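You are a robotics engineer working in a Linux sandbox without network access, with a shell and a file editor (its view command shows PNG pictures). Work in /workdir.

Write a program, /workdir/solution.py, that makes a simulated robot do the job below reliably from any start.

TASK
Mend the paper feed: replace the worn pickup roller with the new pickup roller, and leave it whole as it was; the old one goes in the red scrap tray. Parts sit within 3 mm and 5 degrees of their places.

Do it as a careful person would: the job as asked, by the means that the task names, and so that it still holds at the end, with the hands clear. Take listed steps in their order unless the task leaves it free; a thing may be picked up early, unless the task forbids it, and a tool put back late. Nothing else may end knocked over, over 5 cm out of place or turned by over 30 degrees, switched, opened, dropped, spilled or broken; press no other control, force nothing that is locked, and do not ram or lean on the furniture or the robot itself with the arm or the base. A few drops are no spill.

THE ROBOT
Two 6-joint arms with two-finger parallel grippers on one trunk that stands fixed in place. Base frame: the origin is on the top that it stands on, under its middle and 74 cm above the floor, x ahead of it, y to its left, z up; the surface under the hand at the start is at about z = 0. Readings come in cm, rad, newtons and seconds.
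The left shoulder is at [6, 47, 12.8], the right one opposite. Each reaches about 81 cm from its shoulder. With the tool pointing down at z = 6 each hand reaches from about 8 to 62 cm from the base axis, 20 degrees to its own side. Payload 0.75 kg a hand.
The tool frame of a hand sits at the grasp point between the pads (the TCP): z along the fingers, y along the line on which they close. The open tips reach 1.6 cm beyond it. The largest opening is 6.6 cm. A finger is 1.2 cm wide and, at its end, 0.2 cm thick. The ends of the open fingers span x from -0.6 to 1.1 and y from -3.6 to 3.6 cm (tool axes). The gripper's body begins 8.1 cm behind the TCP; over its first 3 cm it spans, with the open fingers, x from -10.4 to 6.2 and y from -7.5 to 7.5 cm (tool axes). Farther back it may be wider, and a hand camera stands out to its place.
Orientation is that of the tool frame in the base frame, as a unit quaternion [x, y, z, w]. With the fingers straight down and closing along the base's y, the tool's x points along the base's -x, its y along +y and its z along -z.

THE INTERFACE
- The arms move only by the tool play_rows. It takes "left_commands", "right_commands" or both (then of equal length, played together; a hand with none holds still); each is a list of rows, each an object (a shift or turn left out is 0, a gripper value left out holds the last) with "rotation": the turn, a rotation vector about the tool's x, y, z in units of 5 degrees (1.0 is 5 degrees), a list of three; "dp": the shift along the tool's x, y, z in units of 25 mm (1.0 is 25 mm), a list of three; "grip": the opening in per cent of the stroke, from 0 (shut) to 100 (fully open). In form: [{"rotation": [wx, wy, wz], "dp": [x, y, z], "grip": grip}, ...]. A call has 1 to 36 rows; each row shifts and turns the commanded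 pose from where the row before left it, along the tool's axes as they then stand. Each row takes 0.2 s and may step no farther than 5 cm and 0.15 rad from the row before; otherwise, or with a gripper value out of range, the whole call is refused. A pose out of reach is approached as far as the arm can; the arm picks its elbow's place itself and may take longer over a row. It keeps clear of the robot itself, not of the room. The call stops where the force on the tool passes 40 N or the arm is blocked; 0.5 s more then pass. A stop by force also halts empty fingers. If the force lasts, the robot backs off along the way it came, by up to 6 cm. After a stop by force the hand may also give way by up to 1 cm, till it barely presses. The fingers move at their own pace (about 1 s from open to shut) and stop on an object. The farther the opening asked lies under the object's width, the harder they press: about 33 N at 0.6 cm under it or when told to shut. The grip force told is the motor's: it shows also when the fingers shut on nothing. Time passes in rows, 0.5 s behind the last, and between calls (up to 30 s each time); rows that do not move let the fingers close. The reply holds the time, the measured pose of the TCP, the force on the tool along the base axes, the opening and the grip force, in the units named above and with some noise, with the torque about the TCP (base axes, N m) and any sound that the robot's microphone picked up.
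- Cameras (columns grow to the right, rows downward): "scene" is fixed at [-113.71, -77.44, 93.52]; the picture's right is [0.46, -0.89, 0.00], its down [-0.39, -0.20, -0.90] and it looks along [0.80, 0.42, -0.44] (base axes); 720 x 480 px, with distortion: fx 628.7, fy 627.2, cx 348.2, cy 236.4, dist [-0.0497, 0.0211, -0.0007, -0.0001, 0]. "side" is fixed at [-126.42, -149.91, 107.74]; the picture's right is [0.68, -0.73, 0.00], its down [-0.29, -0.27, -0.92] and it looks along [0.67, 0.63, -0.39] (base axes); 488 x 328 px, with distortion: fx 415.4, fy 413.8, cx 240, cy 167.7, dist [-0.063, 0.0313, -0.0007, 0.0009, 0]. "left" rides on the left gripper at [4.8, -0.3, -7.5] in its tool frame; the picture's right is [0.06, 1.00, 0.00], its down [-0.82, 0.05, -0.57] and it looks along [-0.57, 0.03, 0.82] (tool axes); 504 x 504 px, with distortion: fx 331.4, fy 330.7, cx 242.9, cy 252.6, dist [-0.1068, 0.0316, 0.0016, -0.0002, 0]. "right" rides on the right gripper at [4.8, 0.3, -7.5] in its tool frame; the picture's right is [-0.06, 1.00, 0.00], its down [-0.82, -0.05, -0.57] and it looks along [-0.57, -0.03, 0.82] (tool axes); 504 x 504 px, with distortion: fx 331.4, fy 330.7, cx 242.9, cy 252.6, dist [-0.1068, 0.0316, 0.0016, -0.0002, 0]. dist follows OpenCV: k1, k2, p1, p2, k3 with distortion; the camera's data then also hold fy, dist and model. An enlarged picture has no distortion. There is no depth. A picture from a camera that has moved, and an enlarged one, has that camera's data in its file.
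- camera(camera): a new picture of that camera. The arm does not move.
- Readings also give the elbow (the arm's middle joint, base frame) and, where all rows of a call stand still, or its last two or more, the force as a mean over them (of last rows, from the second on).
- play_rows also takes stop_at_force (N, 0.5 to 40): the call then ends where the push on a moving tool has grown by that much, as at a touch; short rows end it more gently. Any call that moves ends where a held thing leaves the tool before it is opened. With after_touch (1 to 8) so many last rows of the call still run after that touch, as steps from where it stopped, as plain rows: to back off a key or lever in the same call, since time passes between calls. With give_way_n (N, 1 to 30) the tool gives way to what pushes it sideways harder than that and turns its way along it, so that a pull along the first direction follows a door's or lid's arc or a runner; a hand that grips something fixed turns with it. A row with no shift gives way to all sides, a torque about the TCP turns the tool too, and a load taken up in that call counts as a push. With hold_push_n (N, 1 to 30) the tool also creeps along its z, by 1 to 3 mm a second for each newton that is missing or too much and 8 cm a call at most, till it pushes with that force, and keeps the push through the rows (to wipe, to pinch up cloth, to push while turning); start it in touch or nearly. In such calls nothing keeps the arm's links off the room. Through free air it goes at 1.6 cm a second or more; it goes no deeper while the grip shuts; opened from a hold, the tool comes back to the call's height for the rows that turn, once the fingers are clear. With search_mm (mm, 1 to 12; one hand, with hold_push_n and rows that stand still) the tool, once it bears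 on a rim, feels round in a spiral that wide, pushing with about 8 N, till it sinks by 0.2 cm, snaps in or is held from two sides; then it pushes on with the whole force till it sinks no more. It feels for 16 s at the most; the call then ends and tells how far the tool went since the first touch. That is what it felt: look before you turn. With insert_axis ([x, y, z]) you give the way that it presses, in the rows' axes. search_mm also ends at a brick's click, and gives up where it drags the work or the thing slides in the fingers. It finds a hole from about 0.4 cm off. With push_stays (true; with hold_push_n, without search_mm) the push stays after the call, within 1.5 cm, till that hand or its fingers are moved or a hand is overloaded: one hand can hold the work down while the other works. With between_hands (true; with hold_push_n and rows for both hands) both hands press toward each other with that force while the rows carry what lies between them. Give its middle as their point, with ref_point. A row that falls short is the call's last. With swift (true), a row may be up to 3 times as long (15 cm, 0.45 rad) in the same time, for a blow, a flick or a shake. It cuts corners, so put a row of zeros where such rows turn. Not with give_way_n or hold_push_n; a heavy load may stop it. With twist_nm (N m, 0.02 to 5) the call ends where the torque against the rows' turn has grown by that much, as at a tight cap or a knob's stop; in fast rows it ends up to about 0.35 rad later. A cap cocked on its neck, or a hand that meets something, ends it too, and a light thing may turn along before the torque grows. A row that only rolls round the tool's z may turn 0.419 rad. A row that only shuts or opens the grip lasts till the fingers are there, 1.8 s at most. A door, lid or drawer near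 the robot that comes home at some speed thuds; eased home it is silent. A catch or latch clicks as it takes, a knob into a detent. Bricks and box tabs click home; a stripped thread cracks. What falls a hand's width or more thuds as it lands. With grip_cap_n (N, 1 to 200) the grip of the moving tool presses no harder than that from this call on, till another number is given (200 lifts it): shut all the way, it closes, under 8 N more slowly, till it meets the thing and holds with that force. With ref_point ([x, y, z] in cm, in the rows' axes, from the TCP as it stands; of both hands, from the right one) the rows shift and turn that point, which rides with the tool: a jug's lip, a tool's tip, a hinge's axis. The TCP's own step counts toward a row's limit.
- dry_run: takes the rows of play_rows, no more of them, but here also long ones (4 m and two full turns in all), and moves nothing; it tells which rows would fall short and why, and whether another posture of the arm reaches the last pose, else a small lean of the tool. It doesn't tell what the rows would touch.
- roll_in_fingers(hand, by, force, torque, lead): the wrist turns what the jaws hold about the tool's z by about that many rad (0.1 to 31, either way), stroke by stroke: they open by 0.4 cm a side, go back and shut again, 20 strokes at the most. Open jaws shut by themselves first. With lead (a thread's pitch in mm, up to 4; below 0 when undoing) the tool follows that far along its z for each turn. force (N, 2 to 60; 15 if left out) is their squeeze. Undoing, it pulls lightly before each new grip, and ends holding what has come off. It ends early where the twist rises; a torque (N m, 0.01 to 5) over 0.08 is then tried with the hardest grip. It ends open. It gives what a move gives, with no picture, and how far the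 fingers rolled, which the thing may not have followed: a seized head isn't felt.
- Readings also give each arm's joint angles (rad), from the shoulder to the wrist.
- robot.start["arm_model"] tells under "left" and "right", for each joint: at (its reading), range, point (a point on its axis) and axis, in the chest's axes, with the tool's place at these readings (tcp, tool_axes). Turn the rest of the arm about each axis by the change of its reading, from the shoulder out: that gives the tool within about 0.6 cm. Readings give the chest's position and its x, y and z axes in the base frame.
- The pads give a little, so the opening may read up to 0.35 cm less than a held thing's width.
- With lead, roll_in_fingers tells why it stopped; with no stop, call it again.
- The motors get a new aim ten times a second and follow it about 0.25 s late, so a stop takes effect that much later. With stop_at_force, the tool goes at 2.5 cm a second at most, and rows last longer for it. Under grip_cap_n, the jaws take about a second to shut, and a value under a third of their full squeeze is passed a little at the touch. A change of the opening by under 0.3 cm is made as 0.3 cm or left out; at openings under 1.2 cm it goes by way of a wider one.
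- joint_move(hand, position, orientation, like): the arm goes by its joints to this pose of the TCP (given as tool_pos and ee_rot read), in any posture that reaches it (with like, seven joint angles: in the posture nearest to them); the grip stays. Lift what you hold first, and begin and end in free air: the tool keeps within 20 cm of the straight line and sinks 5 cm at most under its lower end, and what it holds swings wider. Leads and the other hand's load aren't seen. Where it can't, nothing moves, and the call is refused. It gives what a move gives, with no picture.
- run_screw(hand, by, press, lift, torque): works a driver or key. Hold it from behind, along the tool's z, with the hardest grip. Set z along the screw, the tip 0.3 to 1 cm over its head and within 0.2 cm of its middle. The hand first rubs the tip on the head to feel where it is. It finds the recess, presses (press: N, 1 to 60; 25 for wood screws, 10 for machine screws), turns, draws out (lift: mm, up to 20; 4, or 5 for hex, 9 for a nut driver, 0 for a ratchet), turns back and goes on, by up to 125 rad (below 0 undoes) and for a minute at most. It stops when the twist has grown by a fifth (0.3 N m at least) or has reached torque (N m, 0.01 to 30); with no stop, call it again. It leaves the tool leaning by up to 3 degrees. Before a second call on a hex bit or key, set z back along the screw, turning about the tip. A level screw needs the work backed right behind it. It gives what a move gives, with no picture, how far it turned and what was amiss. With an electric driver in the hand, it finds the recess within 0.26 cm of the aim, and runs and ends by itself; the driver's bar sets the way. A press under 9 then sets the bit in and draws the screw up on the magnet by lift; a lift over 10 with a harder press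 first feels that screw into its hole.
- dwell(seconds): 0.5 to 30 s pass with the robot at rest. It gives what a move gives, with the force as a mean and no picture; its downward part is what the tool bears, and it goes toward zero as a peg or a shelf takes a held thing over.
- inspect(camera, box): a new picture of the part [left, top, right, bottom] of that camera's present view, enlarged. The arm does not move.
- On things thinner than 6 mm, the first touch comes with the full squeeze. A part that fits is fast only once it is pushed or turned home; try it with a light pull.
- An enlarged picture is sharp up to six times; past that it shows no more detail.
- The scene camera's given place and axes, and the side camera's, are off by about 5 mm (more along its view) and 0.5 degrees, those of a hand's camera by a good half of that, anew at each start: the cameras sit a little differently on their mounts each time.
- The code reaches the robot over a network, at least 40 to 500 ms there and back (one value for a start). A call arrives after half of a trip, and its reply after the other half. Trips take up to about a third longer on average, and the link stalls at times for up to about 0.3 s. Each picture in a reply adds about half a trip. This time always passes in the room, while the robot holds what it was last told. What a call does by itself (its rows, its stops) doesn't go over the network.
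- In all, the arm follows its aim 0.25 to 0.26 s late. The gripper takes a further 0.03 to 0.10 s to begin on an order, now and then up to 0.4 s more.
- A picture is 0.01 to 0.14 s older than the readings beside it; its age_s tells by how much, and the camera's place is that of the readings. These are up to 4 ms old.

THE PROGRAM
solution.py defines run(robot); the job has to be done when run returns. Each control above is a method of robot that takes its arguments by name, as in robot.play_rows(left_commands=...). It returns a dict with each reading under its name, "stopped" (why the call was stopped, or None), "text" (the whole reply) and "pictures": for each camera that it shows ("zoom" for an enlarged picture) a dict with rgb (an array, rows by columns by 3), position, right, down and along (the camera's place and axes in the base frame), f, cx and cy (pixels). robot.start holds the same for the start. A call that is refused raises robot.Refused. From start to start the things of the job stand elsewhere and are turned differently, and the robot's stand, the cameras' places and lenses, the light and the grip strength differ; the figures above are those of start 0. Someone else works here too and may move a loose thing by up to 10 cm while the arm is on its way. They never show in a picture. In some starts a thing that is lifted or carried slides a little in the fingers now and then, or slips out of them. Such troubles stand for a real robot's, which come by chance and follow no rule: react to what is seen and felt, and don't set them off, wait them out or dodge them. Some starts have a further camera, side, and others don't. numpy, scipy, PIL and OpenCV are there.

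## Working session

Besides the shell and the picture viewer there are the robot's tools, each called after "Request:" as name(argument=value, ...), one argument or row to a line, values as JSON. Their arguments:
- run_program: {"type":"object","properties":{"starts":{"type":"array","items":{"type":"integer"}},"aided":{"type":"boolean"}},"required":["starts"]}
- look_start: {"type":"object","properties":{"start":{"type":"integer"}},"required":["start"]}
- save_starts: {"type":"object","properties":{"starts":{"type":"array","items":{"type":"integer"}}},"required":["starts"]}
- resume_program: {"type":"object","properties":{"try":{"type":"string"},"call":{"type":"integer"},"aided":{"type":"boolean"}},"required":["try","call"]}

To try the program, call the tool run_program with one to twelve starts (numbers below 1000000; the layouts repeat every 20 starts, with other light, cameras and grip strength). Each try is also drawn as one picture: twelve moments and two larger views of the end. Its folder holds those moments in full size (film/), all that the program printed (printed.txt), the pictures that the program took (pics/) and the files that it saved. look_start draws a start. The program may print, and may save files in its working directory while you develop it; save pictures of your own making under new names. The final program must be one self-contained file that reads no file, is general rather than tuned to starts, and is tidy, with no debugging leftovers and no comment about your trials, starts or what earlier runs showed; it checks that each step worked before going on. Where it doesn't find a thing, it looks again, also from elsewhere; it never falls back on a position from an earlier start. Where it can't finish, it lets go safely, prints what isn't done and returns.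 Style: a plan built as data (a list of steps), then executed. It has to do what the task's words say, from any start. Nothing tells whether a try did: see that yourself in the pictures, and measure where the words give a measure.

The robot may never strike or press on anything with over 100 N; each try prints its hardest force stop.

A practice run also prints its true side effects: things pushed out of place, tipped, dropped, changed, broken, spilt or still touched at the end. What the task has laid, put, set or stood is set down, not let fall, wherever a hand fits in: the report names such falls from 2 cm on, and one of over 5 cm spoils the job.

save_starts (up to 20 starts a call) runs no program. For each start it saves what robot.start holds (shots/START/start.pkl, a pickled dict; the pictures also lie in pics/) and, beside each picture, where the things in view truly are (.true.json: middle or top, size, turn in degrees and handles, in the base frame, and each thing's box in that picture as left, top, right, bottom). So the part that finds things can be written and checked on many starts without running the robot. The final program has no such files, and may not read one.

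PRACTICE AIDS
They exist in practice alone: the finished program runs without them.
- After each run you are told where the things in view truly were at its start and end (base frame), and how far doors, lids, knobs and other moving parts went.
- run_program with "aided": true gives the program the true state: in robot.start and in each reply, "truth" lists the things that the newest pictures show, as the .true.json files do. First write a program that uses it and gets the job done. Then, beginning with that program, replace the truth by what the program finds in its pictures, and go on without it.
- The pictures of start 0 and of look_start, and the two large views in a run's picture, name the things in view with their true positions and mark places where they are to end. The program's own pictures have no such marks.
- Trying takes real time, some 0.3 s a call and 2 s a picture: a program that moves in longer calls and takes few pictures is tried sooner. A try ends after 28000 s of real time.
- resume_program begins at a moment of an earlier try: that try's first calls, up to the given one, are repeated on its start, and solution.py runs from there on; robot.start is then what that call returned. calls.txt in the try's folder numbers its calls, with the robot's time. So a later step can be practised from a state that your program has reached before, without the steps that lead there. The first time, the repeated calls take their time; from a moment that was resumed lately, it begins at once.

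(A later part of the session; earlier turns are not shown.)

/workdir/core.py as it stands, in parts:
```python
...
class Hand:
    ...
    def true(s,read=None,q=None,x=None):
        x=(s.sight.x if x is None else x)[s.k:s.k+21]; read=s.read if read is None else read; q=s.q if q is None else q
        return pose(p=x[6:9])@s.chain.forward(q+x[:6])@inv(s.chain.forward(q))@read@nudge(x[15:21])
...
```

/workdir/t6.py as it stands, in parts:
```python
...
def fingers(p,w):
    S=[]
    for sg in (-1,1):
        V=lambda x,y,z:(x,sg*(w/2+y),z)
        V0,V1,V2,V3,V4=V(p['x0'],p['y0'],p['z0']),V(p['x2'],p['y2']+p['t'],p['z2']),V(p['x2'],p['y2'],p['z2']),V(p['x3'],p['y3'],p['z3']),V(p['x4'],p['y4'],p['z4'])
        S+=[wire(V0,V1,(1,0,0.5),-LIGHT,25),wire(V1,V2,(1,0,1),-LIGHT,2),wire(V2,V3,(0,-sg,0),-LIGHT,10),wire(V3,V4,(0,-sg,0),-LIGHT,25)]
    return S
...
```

View /workdir/v/a.png

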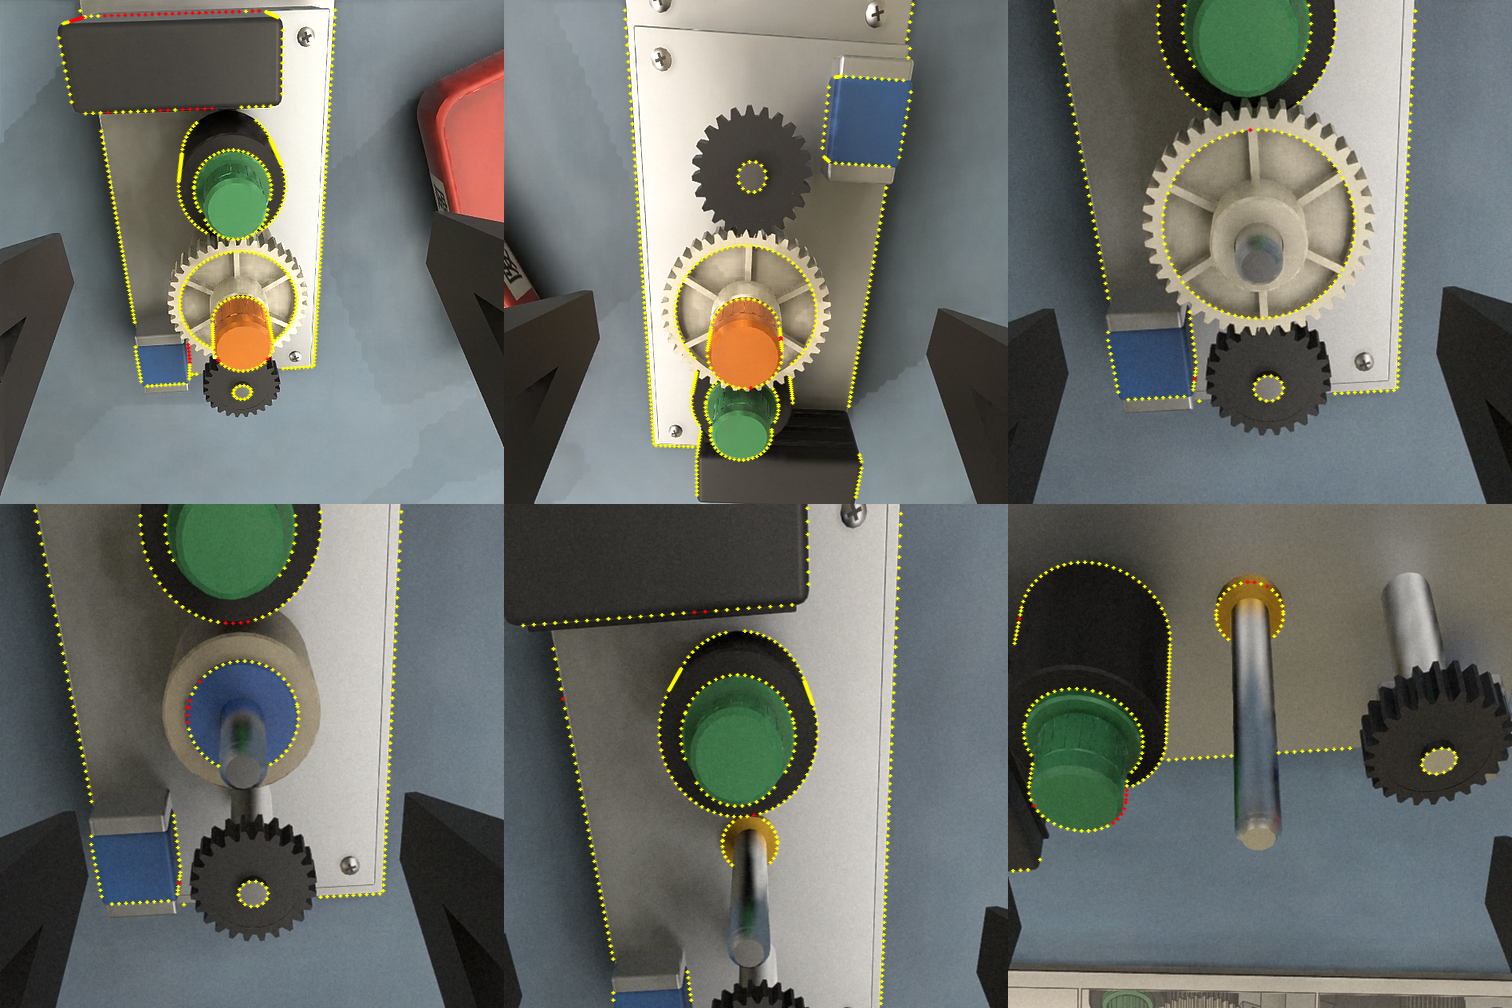

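```bash
mkdir -p /workdir/src && cd /workdir/src && cat > a_geometry.py <<'EOF'
"""Mend the paper feed: swap the worn pickup roller for the new one and rebuild the shaft.

Lengths are in cm, angles in rad unless named as degrees, forces in N. Poses are 4 x 4 matrices.
"""
from dataclasses import dataclass, field

import cv2
import numpy as np
from scipy.spatial.transform import Rotation

# ---------------------------------------------------------------- geometry

UP = np.array([0., 0., 1.])


def pose(rotation=None, position=(0, 0, 0)):
    T = np.eye(4)
    T[:3, 3] = position
    if rotation is not None:
        T[:3, :3] = rotation
    return T


def inv(T):
    return pose(T[:3, :3].T, -T[:3, :3].T @ T[:3, 3])


def apply(T, points):
    return np.asarray(points, float) @ T[:3, :3].T + T[:3, 3]


def norm(v):
    return np.linalg.norm(v, axis=-1)


def normed(v):
    return v / np.maximum(np.linalg.norm(v, axis=-1, keepdims=True), 1e-9)


def turn(vector):
    return Rotation.from_rotvec(vector).as_matrix()


def rotvec(T):
    return Rotation.from_matrix(T[:3, :3]).as_rotvec()


def nudge(d):
    return pose(turn(d[3:]), d[:3])


def twist(T):
    return np.r_[T[:3, 3], rotvec(T)]


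def nearest_rotation(columns):
    u, _, vt = np.linalg.svd(np.array(columns, float).T)
    return u @ vt


def align(a, b):
    """The smallest rotation that takes the direction a to the direction b."""
    axis = np.cross(a, b)
    return turn(normed(axis) * np.arctan2(norm(axis), np.dot(a, b)))


def raised(T, height):
    return pose(position=height * UP) @ T


def pointing_down(yaw, lean=0.):
    """Tool axes for fingers down, turned by yaw degrees and leaning back by lean degrees."""
    return turn(np.radians(yaw) * UP) @ turn([0, np.radians(lean), 0]) @ np.diag([-1., 1., -1.])


def heading(T):
    """The yaw of a downward tool, in degrees."""
    return np.degrees(np.arctan2(-T[0, 1], T[1, 1]))


# ---------------------------------------------------------------- solids
# A solid's cue is the mix of picture channels that falls from inside to outside across its outline.
# A solid without a cue only hides things and stands in the way.

LIGHT, BLUE, GREEN = np.eye(3)
DARK, WARM, ORANGE = -LIGHT, -BLUE, normed(np.array([0, -1, -0.35]))


class Box:
    def __init__(self, x, y, z, cue=None, fillet=0.):
        self.low, self.high = np.array([x, y, z], float).T
        self.cue, self.fillet = cue, fillet

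    def outline(self, eye, step):
        low, high, axes = self.low + self.fillet, self.high - self.fillet, np.eye(3)
        for k in range(3):
            i, j = (k + 1) % 3, (k + 2) % 3
            n = max(1, int((high[k] - low[k]) / step))
            for si, sj in ((1, 1), (1, -1), (-1, 1), (-1, -1)):
                points = np.zeros((n, 3))
                points[:, k] = low[k] + (np.arange(n) + 0.5) / n * (high[k] - low[k])
                points[:, i], points[:, j] = (high if si > 0 else low)[i], (high if sj > 0 else low)[j]
                if (si * (eye[i] - points[0, i]) > 0) != (sj * (eye[j] - points[0, j]) > 0):
                    yield points, np.tile(axes[k], (n, 1)), np.tile(si * axes[i] + sj * axes[j], (n, 1))

    def span(self, starts, ways, pad):
        a, b = (self.low - pad - starts) / ways, (self.high + pad - starts) / ways
        return np.minimum(a, b).max(1), np.maximum(a, b).min(1)

    def distance(self, points):
        out = np.maximum(self.low - points, points - self.high)
        return norm(np.maximum(out, 0)) + np.minimum(out.max(1), 0)


class Drum:
    def __init__(self, radius, z, cue=None, fillet=0., at=(0, 0)):
        self.radius, self.z, self.cue, self.fillet, self.at = radius, z, cue, fillet, np.array(at, float)

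    def circle(self, step):
        n = max(14, int(3 * np.pi * self.radius / step))
        angles = np.arange(n) * 2 * np.pi / n
        outward = np.c_[np.cos(angles), np.sin(angles), np.zeros(n)]
        return outward, np.cross(UP, outward)

    def outline(self, eye, step):
        radius, low, high = self.radius - self.fillet, self.z[0] + self.fillet, self.z[1] - self.fillet
        outward, along = self.circle(step)
        for z, sign in ((high, 1), (low, -1)):
            points = np.r_[self.at, z] + radius * outward
            on = (np.sum((eye - points) * outward, 1) > 0) != (sign * (eye[2] - z) > 0)
            yield points[on], along[on], outward[on] + sign * UP
        to_eye = eye[:2] - self.at
        if norm(to_eye) > 1.5 * radius:
            n = max(1, int(1.5 * (high - low) / step))
            for sign in (-1, 1):
                angle = np.arctan2(to_eye[1], to_eye[0]) + sign * np.arccos(radius / norm(to_eye))
                side = np.array([np.cos(angle), np.sin(angle), 0])
                points = np.r_[self.at, low] + radius * side + np.outer((np.arange(n) + 0.5) / n, (high - low) * UP)
                yield points, np.tile(UP, (n, 1)), np.tile(side, (n, 1))

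    def span(self, starts, ways, pad):
        off = starts[:, :2] - self.at
        a, b = np.sum(ways[:, :2] ** 2, 1), np.sum(off * ways[:, :2], 1)
        square = b * b - a * (np.sum(off * off, 1) - (self.radius + pad) ** 2)
        root = np.sqrt(np.maximum(square, 0))
        ends = (np.array(self.z)[:, None] - starts[:, 2]) / ways[:, 2]
        return (np.maximum((-b - root) / a, ends.min(0)),
                np.where(square > 0, np.minimum((-b + root) / a, ends.max(0)), -1))

    def distance(self, points):
        out = np.c_[norm(points[:, :2] - self.at) - self.radius,
                    np.maximum(self.z[0] - points[:, 2], points[:, 2] - self.z[1])]
        return norm(np.maximum(out, 0)) + np.minimum(out.max(1), 0)


class Ring(Drum):
    """A circle drawn on a face that looks up (facing 1) or down (facing -1)."""
    span = None

    def __init__(self, radius, z, cue, at=(0, 0), facing=1):
        super().__init__(radius, (z, z), cue, 0., at)
        self.facing = facing

    def outline(self, eye, step):
        if self.facing * (eye[2] - self.z[0]) > 0:
            outward, along = self.circle(step)
            yield np.r_[self.at, self.z[0]] + self.radius * outward, along, outward


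class Edge:
    """A straight piece of outline."""
    span, fillet = None, 0.

    def __init__(self, start, end, outward, cue, count):
        self.start, self.way, self.outward = np.array(start, float), np.subtract(end, start), np.array(outward, float)
        self.cue, self.count = cue, count

    def outline(self, eye, step):
        n = self.count
        yield (self.start + np.outer(np.arange(1, n + 1) / (n + 1), self.way),
               np.tile(normed(self.way), (n, 1)), np.tile(self.outward, (n, 1)))


def hides(solid, points, eye, pad=0.):
    """Which of the points the solid hides from the eye."""
    if solid.span is None:
        return np.zeros(len(points), bool)
    ways = eye - points
    enter, leave = solid.span(points, np.where(np.abs(ways) < 1e-9, 1e-9, ways), pad)
    return (leave > np.maximum(enter + 1e-4, 0.01)) & (enter < 1)


EOF
cat > b_vision.py <<'EOF'
# ---------------------------------------------------------------- pictures

class View:
    """One picture with its lens. `blind` marks the pixels that the fingers cover."""

    def __init__(self, picture):
        self.rgb = np.asarray(picture['rgb'])
        self.size = np.array(self.rgb.shape[1::-1])
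        self.told = pose(nearest_rotation([picture[k] for k in ('right', 'down', 'along')]), picture['position'])
        self.focal = np.array([picture['f'], picture.get('fy') or picture['f']], float)
        self.centre = np.array([picture['cx'], picture['cy']], float)
        self.dist = np.zeros(5) if picture.get('dist') is None else np.array(picture['dist'], float)
        self.blind = np.zeros(self.rgb.shape[:2], bool)
        self._tones = {}

    def pixels(self, points):
        """Where points of the camera's frame fall in the picture."""
        points = np.atleast_2d(points)
        x, y = (points[:, :2] / np.maximum(points[:, 2:], 1e-3)).T
        k1, k2, p1, p2, k3 = self.dist
        r2 = np.minimum(x * x + y * y, 3.0)
        gain = 1 + r2 * (k1 + r2 * (k2 + r2 * k3))
        return np.c_[x * gain + 2 * p1 * x * y + p2 * (r2 + 2 * x * x),
                     y * gain + p1 * (r2 + 2 * y * y) + 2 * p2 * x * y] * self.focal + self.centre

    def rays(self, pixels):
        lens = np.array([[self.focal[0], 0, self.centre[0]], [0, self.focal[1], self.centre[1]], [0, 0, 1]])
        xy = cv2.undistortPoints(np.asarray(pixels, float).reshape(-1, 1, 2), lens, self.dist).reshape(-1, 2)
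        return np.c_[xy, np.ones(len(xy))]

    def sees(self, points):
        """Which points of the camera's frame lie in the picture, clear of the fingers."""
        pixels = self.pixels(points)
        column, row = np.clip(pixels, 0, self.size - 1).astype(int).T
        return (np.atleast_2d(points)[:, 2] > 1) & np.all((pixels > 3) & (pixels < self.size - 4), 1) & ~self.blind[row, column]

    def tone(self, blur):
        """The picture as the channels light, blue and green."""
        if blur not in self._tones:
            red, green, blue = np.moveaxis(cv2.GaussianBlur(self.rgb.astype(np.float32), (0, 0), blur), 2, 0)
            mean = (red + green + blue) / 3
            self._tones[blur] = np.dstack([mean / 128, 1.5 * (blue - red) / (mean + 40),
                                           (2 * green - red - blue) / (mean + 40)])
        return self._tones[blur]


def contour(view, solids, T, others=(), step=0.2):
    """The visible outline of solids at the pose T in the camera: points, pixels, outward normals and cues."""
    eye, pieces = inv(T)[:3, 3], []
    for k, solid in enumerate(solids):
        for points, along, outward in solid.outline(eye, step) if solid.cue is not None else ():
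            normal = normed(np.cross(along, points - eye))
            normal *= np.where(np.sum(normal * outward, 1) < 0, -1, 1)[:, None]
            pieces.append((points + solid.fillet * normal, along, normal,
                           np.tile(solid.cue, (len(points), 1)), np.full(len(points), k)))
    points, along, normal, cue, owner = (np.concatenate(column) for column in zip(*pieces))
    keep = view.sees(apply(T, points))
    beside = points + 0.03 * normal
    for k, solid in enumerate(solids):
        pad = 0. if isinstance(solid, Box) and not solid.fillet else 0.06
        keep &= (owner == k) | ~hides(solid, beside + 0.02 * UP, eye, pad)
        if solid.cue is not None:
            keep &= (owner == k) | (cue @ solid.cue < 0.99) | ~hides(solid, beside, 2 * points - eye, 0.06)
    for place, group in others:
        local = apply(inv(place) @ T, points)
        for solid in group:
            keep &= ~hides(solid, local, inv(place)[:3, 3], 0.12)
    points, along, normal, cue = points[keep], along[keep], normal[keep], cue[keep]
    pixels = view.pixels(apply(T, points))
    across = normed(view.pixels(apply(T, points + 0.01 * along)) - pixels)[:, ::-1] * [1, -1]
    across *= np.where(np.sum(across * (view.pixels(apply(T, points + 0.01 * normal)) - pixels), 1) < 0, -1, 1)[:, None]
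    return points, pixels, across, cue


def find_edges(view, pixels, across, cue, reach):
    """How far along each normal its cue steps down, and how clear the step is (0 to 1)."""
    blur = 1.0 if reach < 7 else 2.0
    count = int(np.ceil(2 * reach / blur)) + 3
    offsets = np.arange(-count, count + 1) * blur / 2
    profile = 0
    for aside in (-1.5 * blur, 0, 1.5 * blur):
        at = (pixels + aside * across[:, ::-1] * [-1, 1])[:, None] + across[:, None] * offsets[None, :, None]
        at = at.astype(np.float32)
        tones = cv2.remap(view.tone(blur), at[..., 0], at[..., 1], cv2.INTER_LINEAR, borderMode=cv2.BORDER_REPLICATE)
        profile = profile + np.einsum('ijk,ik->ij', tones, cue) / 3
    fall, offsets = profile[:, :-4] - profile[:, 4:], offsets[3:-3]
    before, here, after = fall[:, :-2], fall[:, 1:-1], fall[:, 2:]
    peak = (here >= before) & (here > after) & (here > 0.035)
    score = np.where(peak, np.sqrt(np.clip(here, 0, 0.4)) * np.exp(-0.7 * (offsets / reach) ** 2), 0)
    best = np.arange(len(score)), score.argmax(1)
    a, b, c = before[best], here[best], after[best]
    fine = np.clip(0.5 * (a - c) / np.minimum(a - 2 * b + c, -1e-9), -1, 1) * blur / 2
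    return offsets[best[1]] + fine, np.where(score.max(1) > 0, np.clip(b / 0.15, 0, 1), 0)


@dataclass
class Fit:
    pose: np.ndarray
    share: float
    information: np.ndarray


def track(view, solids, T, spread, reach, pivot=(0, 0, 0), others=(), step=0.2):
    """Pull the solids' pose T in the camera onto the picture's edges, searching `reach` pixels at first.

    `spread` tells how far T may be off along and about the solids' own axes. The fit's share is the
    part of the outline that ends up on an edge.
    """
    centre, first, stiffness = pose(position=pivot), T, np.diag(1 / np.square(spread))
    reaches = [3, 2.5]
    while reaches[0] < reach:
        reaches.insert(0, min(reach, reaches[0] * 1.5))
    for reach in reaches:
        points, pixels, across, cue = contour(view, solids, T, others, step)
        if len(points) < 8:
            return Fit(T, 0., stiffness)
        offset, clear = find_edges(view, pixels, across, cue, reach)
        target = pixels + across * offset[:, None]
        for part in (0.5, 0.35, 0.25, 0.2):
            now = view.pixels(apply(T, points))
            miss = np.sum((target - now) * across, 1)
            moved = [view.pixels(apply(T @ centre @ nudge(1e-4 * e), points - pivot)) for e in np.eye(6)]
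            slope = np.sum((np.array(moved) - now) * across, 2).T / 1e-4
            scale = max(0.7, reach * part)
            weight = clear / (1 + (miss / scale) ** 2) ** 2 / (2 * scale) ** 2
            information = slope.T @ (slope * weight[:, None]) + stiffness
            pull = slope.T @ (weight * miss) - stiffness @ twist(inv(first @ centre) @ T @ centre)
            T = T @ centre @ nudge(np.linalg.solve(information, pull)) @ inv(centre)
    return Fit(T, np.mean((np.abs(miss) < 1.5) & (clear > 0)), information)


EOF
cat > c_models.py <<'EOF'
# ---------------------------------------------------------------- the shapes of things

# The paper feed without the parts of the pickup shaft; its origin is on the table under that shaft.
FEED = [
    Box((-3.81, 4.41), (-8.8, 7.6), (0, 0.3), WARM),                    # flange
    Box((-3.21, 4.01), (-7.22, 6.0), (0.3, 2.26)),                      # housing
    Box((-3.24, 4.04), (-7.25, 6.03), (2.16, 2.36), WARM),              # top plate
    Box((-1.4, 4.0), (-7.21, -5.22), (2.3, 5.81), DARK, 0.2),           # paper guide
    Box((-1.3, 3.9), (-5.3, -4.9), (2.5, 5.55)),
    Drum(1.5, (2.88, 5.95), DARK, 0.1, at=(0, -3.16)),                  # brake roller and its clip
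    Drum(1.07, (5.95, 6.1), GREEN, at=(0, -3.16)),
    Drum(0.83, (6.15, 7.57), GREEN, 0.15, at=(0, -3.16)),
    Drum(1.32, (6.25, 7.0), at=(0, 3.2)),                               # pinion
    Drum(0.35, (2.4, 6.25), at=(0, 3.2)),
    Ring(0.3, 7.14, LIGHT, at=(0, 3.21)),
    Box((1.97, 3.85), (3.25, 5.17), (2.5, 4.11), BLUE, 0.14),           # solenoid
    Box((1.93, 3.87), (2.8, 3.15), (2.5, 4.1)),
    Box((1.93, 3.87), (5.26, 5.6), (2.5, 4.1)),
    Drum(0.69, (2.6, 2.72), ORANGE),                                    # collar and pickup shaft
    Drum(0.35, (2.7, 8.6)),
]
SHAFT_TOP = 8.6
TRAY = Box((-6.5, 6.5), (-5, 5), (0, 2.4))
TRAY_FLOOR = 0.4


@dataclass
class Part:
    """A round part; its own frame has z along the bore and the origin in the middle of its underside."""
    name: str
    radius: float
    height: float
    seat: float             # the height of its underside on the shaft
    hold: float             # how far above its underside the fingertips take it
    solids: list            # what the cameras follow
    hull: list              # what it fills
    where: str = 'table'    # 'shaft', 'hand', 'table' or 'tray'
    place: np.ndarray = field(default=None, repr=False)


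def make_parts():
    def roller(name, radius, tyre, where):
        solids = [Ring(0.416, 3.4, DARK), Drum(1.03, (3.2, 3.4), BLUE), Drum(radius, (0.17, 3.25), tyre, 0.14)]
        return Part(name, radius, 3.4, 2.7, 1.1, solids, [Drum(1.5, (0, 3.4))], where)

    clip = [Drum(0.8, (0, 0.8), ORANGE), Drum(0.79, (0.4, 1.4), ORANGE, 0.15)]
    gear = [Ring(0.4, 1.6, DARK), Drum(0.79, (0.5, 1.6)), Ring(0.8, 1.6, LIGHT), Ring(1.73, 0.82, DARK)]
    parts = [Part('clip', 0.8, 1.4, 7.8, 0.3, clip, [Drum(0.8, (0, 1.4))], 'shaft'),
             Part('gear', 1.95, 1.6, 6.1, 0.1, gear, [Drum(2.0, (0, 0.82)), Drum(0.8, (0.8, 1.6))], 'shaft'),
             roller('worn roller', 1.48, WARM, 'shaft'),
             roller('new roller', 1.48, DARK, 'table')]
    return {part.name: part for part in parts}


TIP = 1.66                  # how far the fingertips reach beyond the TCP
PAD_MIDDLE = 0.28           # the middle of the pads along the tool's x
FULL_OPENING = 6.6
FINGER_EDGE = np.array([(1.463, 1.565, -1.5), (0.83, 0.18, 1.694), (0.83, 0, 1.694),
                        (-0.144, -0.014, 1.662), (-1.511, 0.371, -2)])
FINGER_SHADE = np.vstack([[(2.2, 9, -3), (2.0, 3.5, -2.2)], FINGER_EDGE, [(-2.3, 0.55, -4), (-3.4, 0.7, -7), (-4, 9, -7)]])


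def on_finger(points, side, opening):
    return (points + [0, opening / 2, 0]) * [1, side, 1]


def finger_edges(opening):
    edges = []
    for side in (-1, 1):
        a, b, c, d, e = on_finger(FINGER_EDGE, side, opening)
        edges += [Edge(a, b, (1, 0, 0.5), DARK, 25), Edge(b, c, (1, 0, 1), DARK, 2),
                  Edge(c, d, (0, -side, 0), DARK, 10), Edge(d, e, (0, -side, 0), DARK, 25)]
    return edges


def hand_points(opening):
    """Points all over the fingers, the camera and the gripper's body, in the tool's frame."""
    def grid(xs, ys, zs):
        return np.stack(np.meshgrid(xs, ys, zs), -1).reshape(-1, 3)

    finger = np.vstack([grid(np.linspace(-0.3 - 0.35 * d, 0.9 + 0.2 * d, 3), np.linspace(0, 0.25 + 0.45 * d, 3), [TIP - d])
                        for d in np.arange(0, 9.6, 0.8)])
    return np.vstack([on_finger(finger, -1, opening), on_finger(finger, 1, opening),
                      grid(np.linspace(2.5, 7.5, 5), np.linspace(-2.5, 2.5, 5), [-6, -7.5]),
                      grid(np.linspace(-10.4, 6.2, 12), np.linspace(-7.5, 7.5, 11), [-8.1, -11])])


EOF
cat > d_arm.py <<'EOF'
# ---------------------------------------------------------------- the arms

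JOINTS = [0, 1, 3, 4, 5, 6]


class Mishap(Exception):
    """Something went wrong that a fresh look and another go may put right."""


class Chain:
    """The kinematics of one arm."""

    def __init__(self, model, chest):
        self.at, self.limits = np.array(model['at'])[JOINTS], np.array(model['range'])[JOINTS]
        self.axes = normed(np.array(model['axis'], float)[JOINTS] @ chest[:3, :3].T)
        self.points = apply(chest, np.array(model['point'])[JOINTS])
        self.home = chest @ pose(nearest_rotation(model['tool_axes']), model['tcp'])
        self.shoulder, elbow, wrist = self.points[[1, 2, 4]]
        self.length = norm(elbow - self.shoulder) + norm(wrist - elbow)
        self.wrist = apply(inv(self.home), wrist)

    def forward(self, q):
        """The tool's pose and the Jacobian at the joint angles q."""
        T, axes, points = np.eye(4), [], []
        for axis, point, rotation in zip(self.axes, self.points, turn(self.axes * (q - self.at)[:, None])):
            axes.append(T[:3, :3] @ axis)
            points.append(apply(T, point))
            T = T @ pose(rotation, point - rotation @ point)
        T = T @ self.home
        return T, np.vstack([np.cross(axes, T[:3, 3] - np.array(points)).T, np.transpose(axes)])

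    def solve(self, goal, q):
        """Joint angles near q that reach the goal, or None."""
        weights = np.array([1, 1, 1, 20, 20, 20])
        for _ in range(60):
            T, jacobian = self.forward(q)
            miss, jacobian = weights * np.r_[goal[:3, 3] - T[:3, 3], rotvec(goal @ inv(T))], weights[:, None] * jacobian
            if np.abs(miss).max() < 1e-3:
                return q
            change = np.linalg.solve(jacobian.T @ jacobian + 0.05 * np.eye(6), jacobian.T @ miss)
            q = np.clip(q + change * min(1, 0.4 / np.abs(change).max()), *self.limits.T)
        return None

    def spare(self, T):
        """How much farther the arm could stretch from this tool pose."""
        return self.length - norm(apply(T, self.wrist) - self.shoulder)


class Calibration:
    """A Kalman filter over the feed's place and, for each arm, what its readings are off by."""
    OFFSETS, BASE, MOUNT, DRIFT = slice(0, 6), slice(6, 9), slice(9, 15), slice(15, 21)
    ARM = {'left': slice(3, 24), 'right': slice(24, 45)}
    WANDER = np.r_[[0.04] * 3, [0.003] * 3]

    def __init__(self):
        arm = np.r_[0.025, 0.008, 0.008, 0.06, 0.03, 0.05, 0.3, 0.3, 0.15, [0.35] * 3, [0.004] * 3, self.WANDER]
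        self.state = np.zeros(45)
        self.covariance = np.diag(np.r_[5, 5, 0.3, arm, arm] ** 2)

    def feed(self, state=None):
        x, y, yaw = (self.state if state is None else state)[:3]
        return pose(turn(yaw * UP), [x, y, 0])

    def wander(self, name, distance):
        """The part of an arm's error that no offset explains changes as the arm moves."""
        index, keep = np.arange(45)[self.ARM[name]][self.DRIFT], np.exp(-distance / 25)
        self.state[index] *= keep
        self.covariance[index, :] *= keep
        self.covariance[:, index] *= keep
        self.covariance[index, index] += (1 - keep ** 2) * self.WANDER ** 2

    def update(self, predict, fit, pivot, floor):
        """Take in a fitted pose that predict(state) should equal. An implausible one is refused."""
        centre = pose(position=pivot)

        def miss(state):
            return twist(inv(predict(state) @ centre) @ fit.pose @ centre)

        state, noise = self.state, np.linalg.inv(fit.information) + np.diag(np.square(floor))
        for _ in range(2):
            error = miss(state)
            slope = np.stack([(error - miss(state + 1e-5 * e)) / 1e-5 for e in np.eye(len(state))], 1)
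            expected = slope @ self.covariance @ slope.T + noise
            gain = self.covariance @ slope.T @ np.linalg.inv(expected)
            surprise = error + slope @ (state - self.state)
            state = self.state + gain @ surprise
        self.chi = surprise @ np.linalg.solve(expected, surprise)
        if self.chi > 60:
            return False
        self.state, self.covariance = state, self.covariance - gain @ expected @ gain.T
        return True


class Hand:
    """One arm with its gripper and camera. Its goals are true poses; the calibration turns them into commands."""

    def __init__(self, robot, calibration, name):
        self.robot, self.calibration, self.name = robot, calibration, name
        self.side = 1 if name == 'left' else -1
        start = robot.start
        self.chain = Chain(start['arm_model'][name], pose(np.transpose(start['chest axes']), start['chest position']))
        self.reading = None
        self.note(start)
        self.command = self.reading
        self.told_mount = inv(self.reading) @ View(start['pictures'][name]).told
        self.calibrated = False
        self.load, self.grasp = None, None      # the part in the fingers and its pose in the tool's frame

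    def note(self, reply):
        def read(key):
            return np.array(reply[f'{self.name}_{key}'])

        before, self.reading = self.reading, pose(Rotation.from_quat(read('ee_rot')).as_matrix(), read('tool_pos'))
        self.joints, self.force, self.opening = read('joint angles')[JOINTS], read('force'), float(read('grip_width'))
        if before is not None:
            moved = twist(inv(before) @ self.reading)
            self.calibration.wander(self.name, norm(moved[:3]) + 10 * norm(moved[3:]))

    def errors(self, state=None):
        return (self.calibration.state if state is None else state)[Calibration.ARM[self.name]]

    def corrected(self, reading, joints, state=None):
        errors = self.errors(state)
        bent = self.chain.forward(joints + errors[Calibration.OFFSETS])[0] @ inv(self.chain.forward(joints)[0])
        return pose(position=errors[Calibration.BASE]) @ bent @ reading @ nudge(errors[Calibration.DRIFT])

    @property
    def pose(self):
        return self.corrected(self.reading, self.joints)

    @property
    def height(self):
        return self.pose[2, 3]

    def mount(self, state=None):
        return nudge(self.errors(state)[Calibration.MOUNT]) @ self.told_mount

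    def aim(self, goal):
        """The reading at which the tool truly stands at the goal, or None if that is out of reach."""
        reading, joints = goal, self.joints
        for _ in range(3):
            joints = self.chain.solve(reading, joints)
            if joints is None:
                return None
            reading = goal @ inv(self.corrected(reading, joints)) @ reading
        return reading

    def spare(self, goal):
        reading = self.aim(goal) if self.chain.spare(goal) > 0.2 else None
        return -1. if reading is None else self.chain.spare(reading)

    # moving

    def play(self, rows, **options):
        for first in range(0, len(rows), 36):
            reply = self.robot.play_rows(**{self.name + '_commands': rows[first:first + 36]}, **options)
            self.note(reply)
            if reply['stopped'] or first + 36 >= len(rows):
                break
        if reply['stopped'] or norm(self.command[:3, 3] - self.reading[:3, 3]) > 3.5:
            self.command = self.reading
        return reply

    def drive(self, commands, step, **options):
        """Go through the commanded poses on straight lines."""
        rows = []
        for command in commands:
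            shift, spin = np.split(twist(inv(self.command) @ command), 2)
            n = max(1, int(np.ceil(max(norm(shift) / step, norm(spin) / 0.12))))
            rows += [{'dp': (turn(-spin * i / n) @ shift / n / 2.5).tolist(),
                      'rotation': (np.degrees(spin) / n / 5).tolist()} for i in range(n)]
            self.command = command
        return self.play(rows, **options)

    def go(self, *goals, step=2.):
        commands = [self.aim(goal) for goal in goals]
        if any(command is None for command in commands):
            raise Mishap(f'the {self.name} hand cannot reach a pose on its way')
        stopped = self.drive(commands, step)['stopped']
        if stopped:
            raise Mishap(f'the {self.name} hand was stopped: {stopped}')

    def shift(self, by, spin=(0, 0, 0), step=1., **options):
        return self.drive([pose(turn(spin) @ self.command[:3, :3], self.command[:3, 3] + by)], step, **options)

    def grip(self, opening, **options):
        self.play([{'grip': float(np.clip(100 * opening / FULL_OPENING, 0, 100))}], **options)

    def miss(self, goal, point=(0, 0, 0)):
        """What is left to go, for a point that rides with the tool: a shift and a turn."""
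        now = self.pose
        return apply(goal, point) - apply(now, point), rotvec(goal @ inv(now))

    def rise_to(self, height):
        """Go straight up. The joints have play, so the command has to lead."""
        for _ in range(8):
            short = height - self.height
            if short < 0.15:
                return
            slack = np.clip(1.0 - (self.command[2, 3] - self.reading[2, 3]), 0.1, 1.4)
            self.shift((short + 0.6 * slack) * UP, step=0.7)

    def descend(self, goal, point=(0, 0, 0), tolerance=0.2, push=14.):
        """Come straight down to the goal and steer the sideways miss out on the way.

        False if something holds the tool back before it is there.
        """
        free, patience = max(self.force[2], 3.), 6
        for _ in range(60):
            shift, spin = self.miss(goal, point)
            aside, left = norm(shift[:2]), -shift[2]
            if left < 0.1:
                return True
            down = min(0.75 * left, 0.3 + 0.3 * left) if left > 0.3 else left
            if aside > tolerance + 0.15 * left and patience:
                down, patience = min(down, 0.1), patience - 1
            spin = 0.6 * spin
            lever = self.pose[:3, :3] @ np.asarray(point, float)
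            self.shift(np.r_[0.75 * shift[:2], -down] - np.cross(spin, lever), spin)
            if self.force[2] - free > push:
                return False
        return False

    def press(self, height, push, step=0.25):
        """Go straight down till the tool is at that height. False if it is first held back with that push."""
        free = np.clip(self.force[2], 2., 6.)
        for _ in range(int((self.height - height + 3) / step)):
            if self.height < height:
                return True
            self.shift(-step * UP)
            if self.force[2] - free > push:
                break
        return False

    # looking

    def look(self, around=None, radius=0.):
        """A picture, enlarged to a ball around a point of the room if one is given."""
        if around is None:
            reply = self.robot.camera(camera=self.name)
        else:
            whole = View(self.robot.start['pictures'][self.name])
            point = apply(inv(self.pose @ self.mount()), around)
            half = np.clip(whole.focal[0] * radius / max(point[2], 1), 45, 250)
            middle = np.clip(whole.pixels(point)[0], half, whole.size - half)
            reply = self.robot.inspect(camera=self.name, box=[int(v) for v in np.r_[middle - half, middle + half]])
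        view = View(next(iter(reply['pictures'].values())))
        reading, joints = view.told @ inv(self.told_mount), self.joints
        view.eye = lambda state=None: self.corrected(reading, joints, state) @ self.mount(state)
        view.opening = self.opening
        self.shade(view)
        return view

    def shade(self, view):
        covered = np.zeros(view.blind.shape, np.uint8)
        for side in (-1, 1):
            corners = view.pixels(apply(inv(self.mount()), on_finger(FINGER_SHADE, side, view.opening)))
            cv2.fillPoly(covered, [np.round(np.clip(corners, -5000, 5000)).astype(np.int32)], 1)
        view.blind = cv2.dilate(covered, np.ones((11, 11), np.uint8)) > 0

    def find_fingers(self, view):
        """Learn from the fingers in the picture where the camera sits on the gripper."""
        view.blind[:] = False
        pivot = np.array([0, 0, 1.5])
        fit = track(view, finger_edges(view.opening), inv(self.mount()), [0.5] * 3 + [0.004] * 3, 25, pivot)
        fit.information = fit.information - np.diag([0, 0, 0, 1, 1, 1]) * 0.99 / 0.004 ** 2
        found = fit.share > 0.7 and self.calibration.update(lambda state: inv(self.mount(state)), fit, pivot,
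                                                            [0.01, 0.01, 0.02, 0.01, 0.01, 0.01])
        self.shade(view)
        return found


EOF
cd /workdir && python3 - <<'EOF'
import pickle,numpy as np,json,glob
s=pickle.load(open('shots/0/start.pkl','rb'))
print(s['arm_model']['right']); print([k for k in s])
for i in range(20):
    T={}
    for f in glob.glob(f'shots/{i}/pics/*.true.json'):
        d=json.load(open(f)); d=d if isinstance(d,list) else d.get('things',d)
        for t in d: T[t['name']]=t
    st=pickle.load(open(f'shots/{i}/start.pkl','rb'))
    print(i,*[(n[:4],T[n].get('centre')[:2],T[n]['yaw']) if n in T else None for n in ('feed gear','new pickup roller','scrap tray','leaflet')],st['left_tool_pos'],st['right_tool_pos'])
print(T['leaflet'],T['scrap tray'])
EOF
```

```text
{'at': [0.66148, -0.07976, 0.0, 1.59715, 0.00227, 1.63747, 0.65747], 'range': [[-3.05433, 3.05433], [-1.81514, 1.22173], [0.0, 0.0], [0.03491, 3.10669], [-3.05433, 3.05433], [-1.8326, 2.19911], [-3.05433, 3.05433]], 'point': [[6.0, -47.0, -4.8], [6.0, -47.0, 0.0], [6.0, -47.0, 0.0], [8.8, -44.82, 30.38], [24.56, -32.55, 31.45], [32.44, -26.42, 31.98], [32.31, -26.49, 21.51]], 'axis': [[0.0, 0.0, 1.0], [-0.6142, 0.7891, 0.0], [0.0, 0.0, 0.0], [-0.6142, 0.7891, 0.0], [0.788, 0.6134, 0.0533], [-0.6143, 0.789, 0.0022], [-0.0119, -0.0064, -0.9999]], 'slides': [False, False, False, False, False, False, False], 'tcp': [32.21, -26.55, 12.01], 'tool_axes': [[-0.9999, -0.0033, 0.0111], [-0.0034, 1.0, -0.0064], [-0.0111, -0.0064, -0.9999]]}
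['stopped', 'text', 'time', 'left_tool_pos', 'left_ee_rot', 'left_force', 'left_ft_torque', 'left_grip_width', 'left_grip_force', 'left_joint angles', 'left_elbow', 'right_tool_pos', 'right_ee_rot', 'right_force', 'right_ft_torque', 'right_grip_width', 'right_grip_force', 'right_joint angles', 'right_elbow', 'chest position', 'chest axes', 'pictures', 'arm_model']
0 ('feed', [29.0, -9.4], -90.0) ('new ', [13.6, -7.1], 142.0) ('scra', [28.7, 12.8], -77.0) ('leaf', [55.6, -18.9], -98.0) [28.6, 3.61, 24.58] [32.2, -26.54, 24.8]
1 ('feed', [34.0, 5.6], -90.0) ('new ', [25.2, -2.1], 131.0) ('scra', [30.3, 27.2], -63.0) ('leaf', [58.4, 13.3], -78.0) [30.44, 17.91, 24.74] [28.13, -6.43, 28.39]
2 ('feed', [29.0, -9.4], -90.0) ('new ', [31.7, -24.4], -90.0) ('scra', [26.8, 7.7], -64.0) ('leaf', [57.2, -12.7], -76.0) [34.78, 5.68, 24.59] [27.81, -21.83, 30.24]
3 ('feed', [24.0, -4.4], -90.0) ('new ', [24.2, 7.2], 108.0) ('scra', [12.9, 17.5], -123.0) ('leaf', [43.3, 1.7], -89.0) [32.64, 13.39, 24.69] [33.15, -12.01, 24.68]
4 ('feed', [34.0, -4.4], -90.0) ('new ', [38.9, -20.3], -172.0) ('scra', [29.7, 14.9], -63.0) ('leaf', [60.7, 6.5], -77.0) [34.65, 6.5, 24.58] [31.81, -15.29, 24.76]
5 ('feed', [29.0, -9.4], -90.0) ('new ', [29.5, -24.3], 106.0) ('scra', [27.9, 7.9], -78.0) ('leaf', [55.6, -12.9], -76.0) [34.86, 5.13, 24.59] [32.26, -34.34, 30.61]
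6 ('feed', [29.0, -4.4], -90.0) ('new ', [17.7, -9.2], 48.0) ('scra', [26.6, 19.8], -98.0) ('leaf', [53.8, -10.1], -101.0) [32.1, 14.64, 24.65] [31.05, -16.72, 24.74]
7 ('feed', [29.0, -4.4], -90.0) ('new ', [27.3, -27.5], -159.0) ('scra', [33.7, 14.2], -70.0) ('leaf', [56.9, -15.7], -91.0) [34.26, 8.35, 24.6] [34.08, -24.08, 27.03]
8 ('feed', [34.0, -9.4], -90.0) ('new ', [30.6, -25.7], -30.0) ('scra', [34.5, 18.1], -90.0) ('leaf', [62.7, -0.4], -95.0) [28.78, 1.87, 24.58] [34.7, -23.23, 24.76]
9 ('feed', [29.0, -14.4], -90.0) ('new ', [35.7, -28.7], -13.0) ('scra', [27.6, 13.6], -124.0) ('leaf', [60.8, -12.9], -88.0) [39.64, 47.08, 24.24] [39.97, -39.66, 24.8]
10 ('feed', [24.0, 0.6], -90.0) ('new ', [30.9, -2.2], 136.0) ('scra', [13.4, 21.8], -105.0) ('leaf', [46.9, 9.5], -97.0) [31.21, 16.49, 24.74] [33.43, -11.24, 24.67]
11 ('feed', [19.0, -14.4], -90.0) ('new ', [12.2, -31.8], -113.0) None ('leaf', [47.8, -6.5], -80.0) [39.72, 46.93, 28.48] [33.07, -34.69, 28.94]
12 ('feed', [19.0, -14.4], -90.0) ('new ', [27.0, -8.6], -77.0) ('scra', [17.6, 3.3], -68.0) ('leaf', [43.8, -9.6], -85.0) [39.59, 47.04, 24.27] [29.85, -32.87, 24.86]
13 ('feed', [19.0, -14.4], -90.0) ('new ', [28.6, -22.9], 37.0) None ('leaf', [44.1, -16.1], -89.0) [39.53, 47.09, 20.28] [26.0, -32.81, 36.0]
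14 ('feed', [29.0, 0.6], -90.0) ('new ', [15.5, -14.4], 112.0) ('scra', [15.2, 0.2], 113.0) ('leaf', [57.7, 14.0], -102.0) [27.1, 9.89, 27.81] [30.87, -17.2, 24.8]
15 ('feed', [34.0, -4.4], -90.0) ('new ', [26.3, -18.3], -35.0) ('scra', [28.9, 16.6], -72.0) ('leaf', [56.9, 5.5], -79.0) [33.6, 10.74, 24.68] [31.19, -16.53, 29.72]
16 ('feed', [29.0, -4.4], -90.0) ('new ', [24.7, -22.4], -139.0) ('scra', [23.8, 17.4], -89.0) ('leaf', [55.1, 2.8], -92.0) [34.21, 8.37, 24.57] [34.26, -23.87, 24.75]
17 ('feed', [29.0, -9.4], -90.0) ('new ', [17.4, -18.8], -111.0) ('scra', [34.5, 10.9], -79.0) ('leaf', [54.1, -15.9], -94.0) [28.73, 2.56, 24.61] [31.08, -27.93, 28.02]
18 ('feed', [34.0, 0.6], -90.0) ('new ', [27.8, 5.8], 88.0) ('scra', [33.4, 18.3], -100.0) ('leaf', [53.1, -11.9], -95.0) [31.6, 15.7, 24.7] [34.56, -7.37, 24.6]
19 ('feed', [34.0, 5.6], -90.0) ('new ', [30.7, -16.2], 49.0) ('scra', [34.9, 29.9], -123.0) ('leaf', [61.3, 6.9], -108.0) [33.47, 25.0, 24.76] [34.84, -5.8, 24.53]
{'name': 'leaflet', 'centre': [61.3, 6.9, 13.3], 'size': [42.0, 19.3, 26.5], 'yaw': -108.0, 'tilt': 0, 'foot_top_z': [0.0, 26.5], 'box': [-29, 217, 260, 525]} {'name': 'scrap tray', 'centre': [34.9, 29.9, 1.2], 'size': [13.0, 10.0, 2.4], 'yaw': -123.0, 'tilt': 0, 'foot_top_z': [0.0, 2.4], 'box': [198, 19, 374, 193]}
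```

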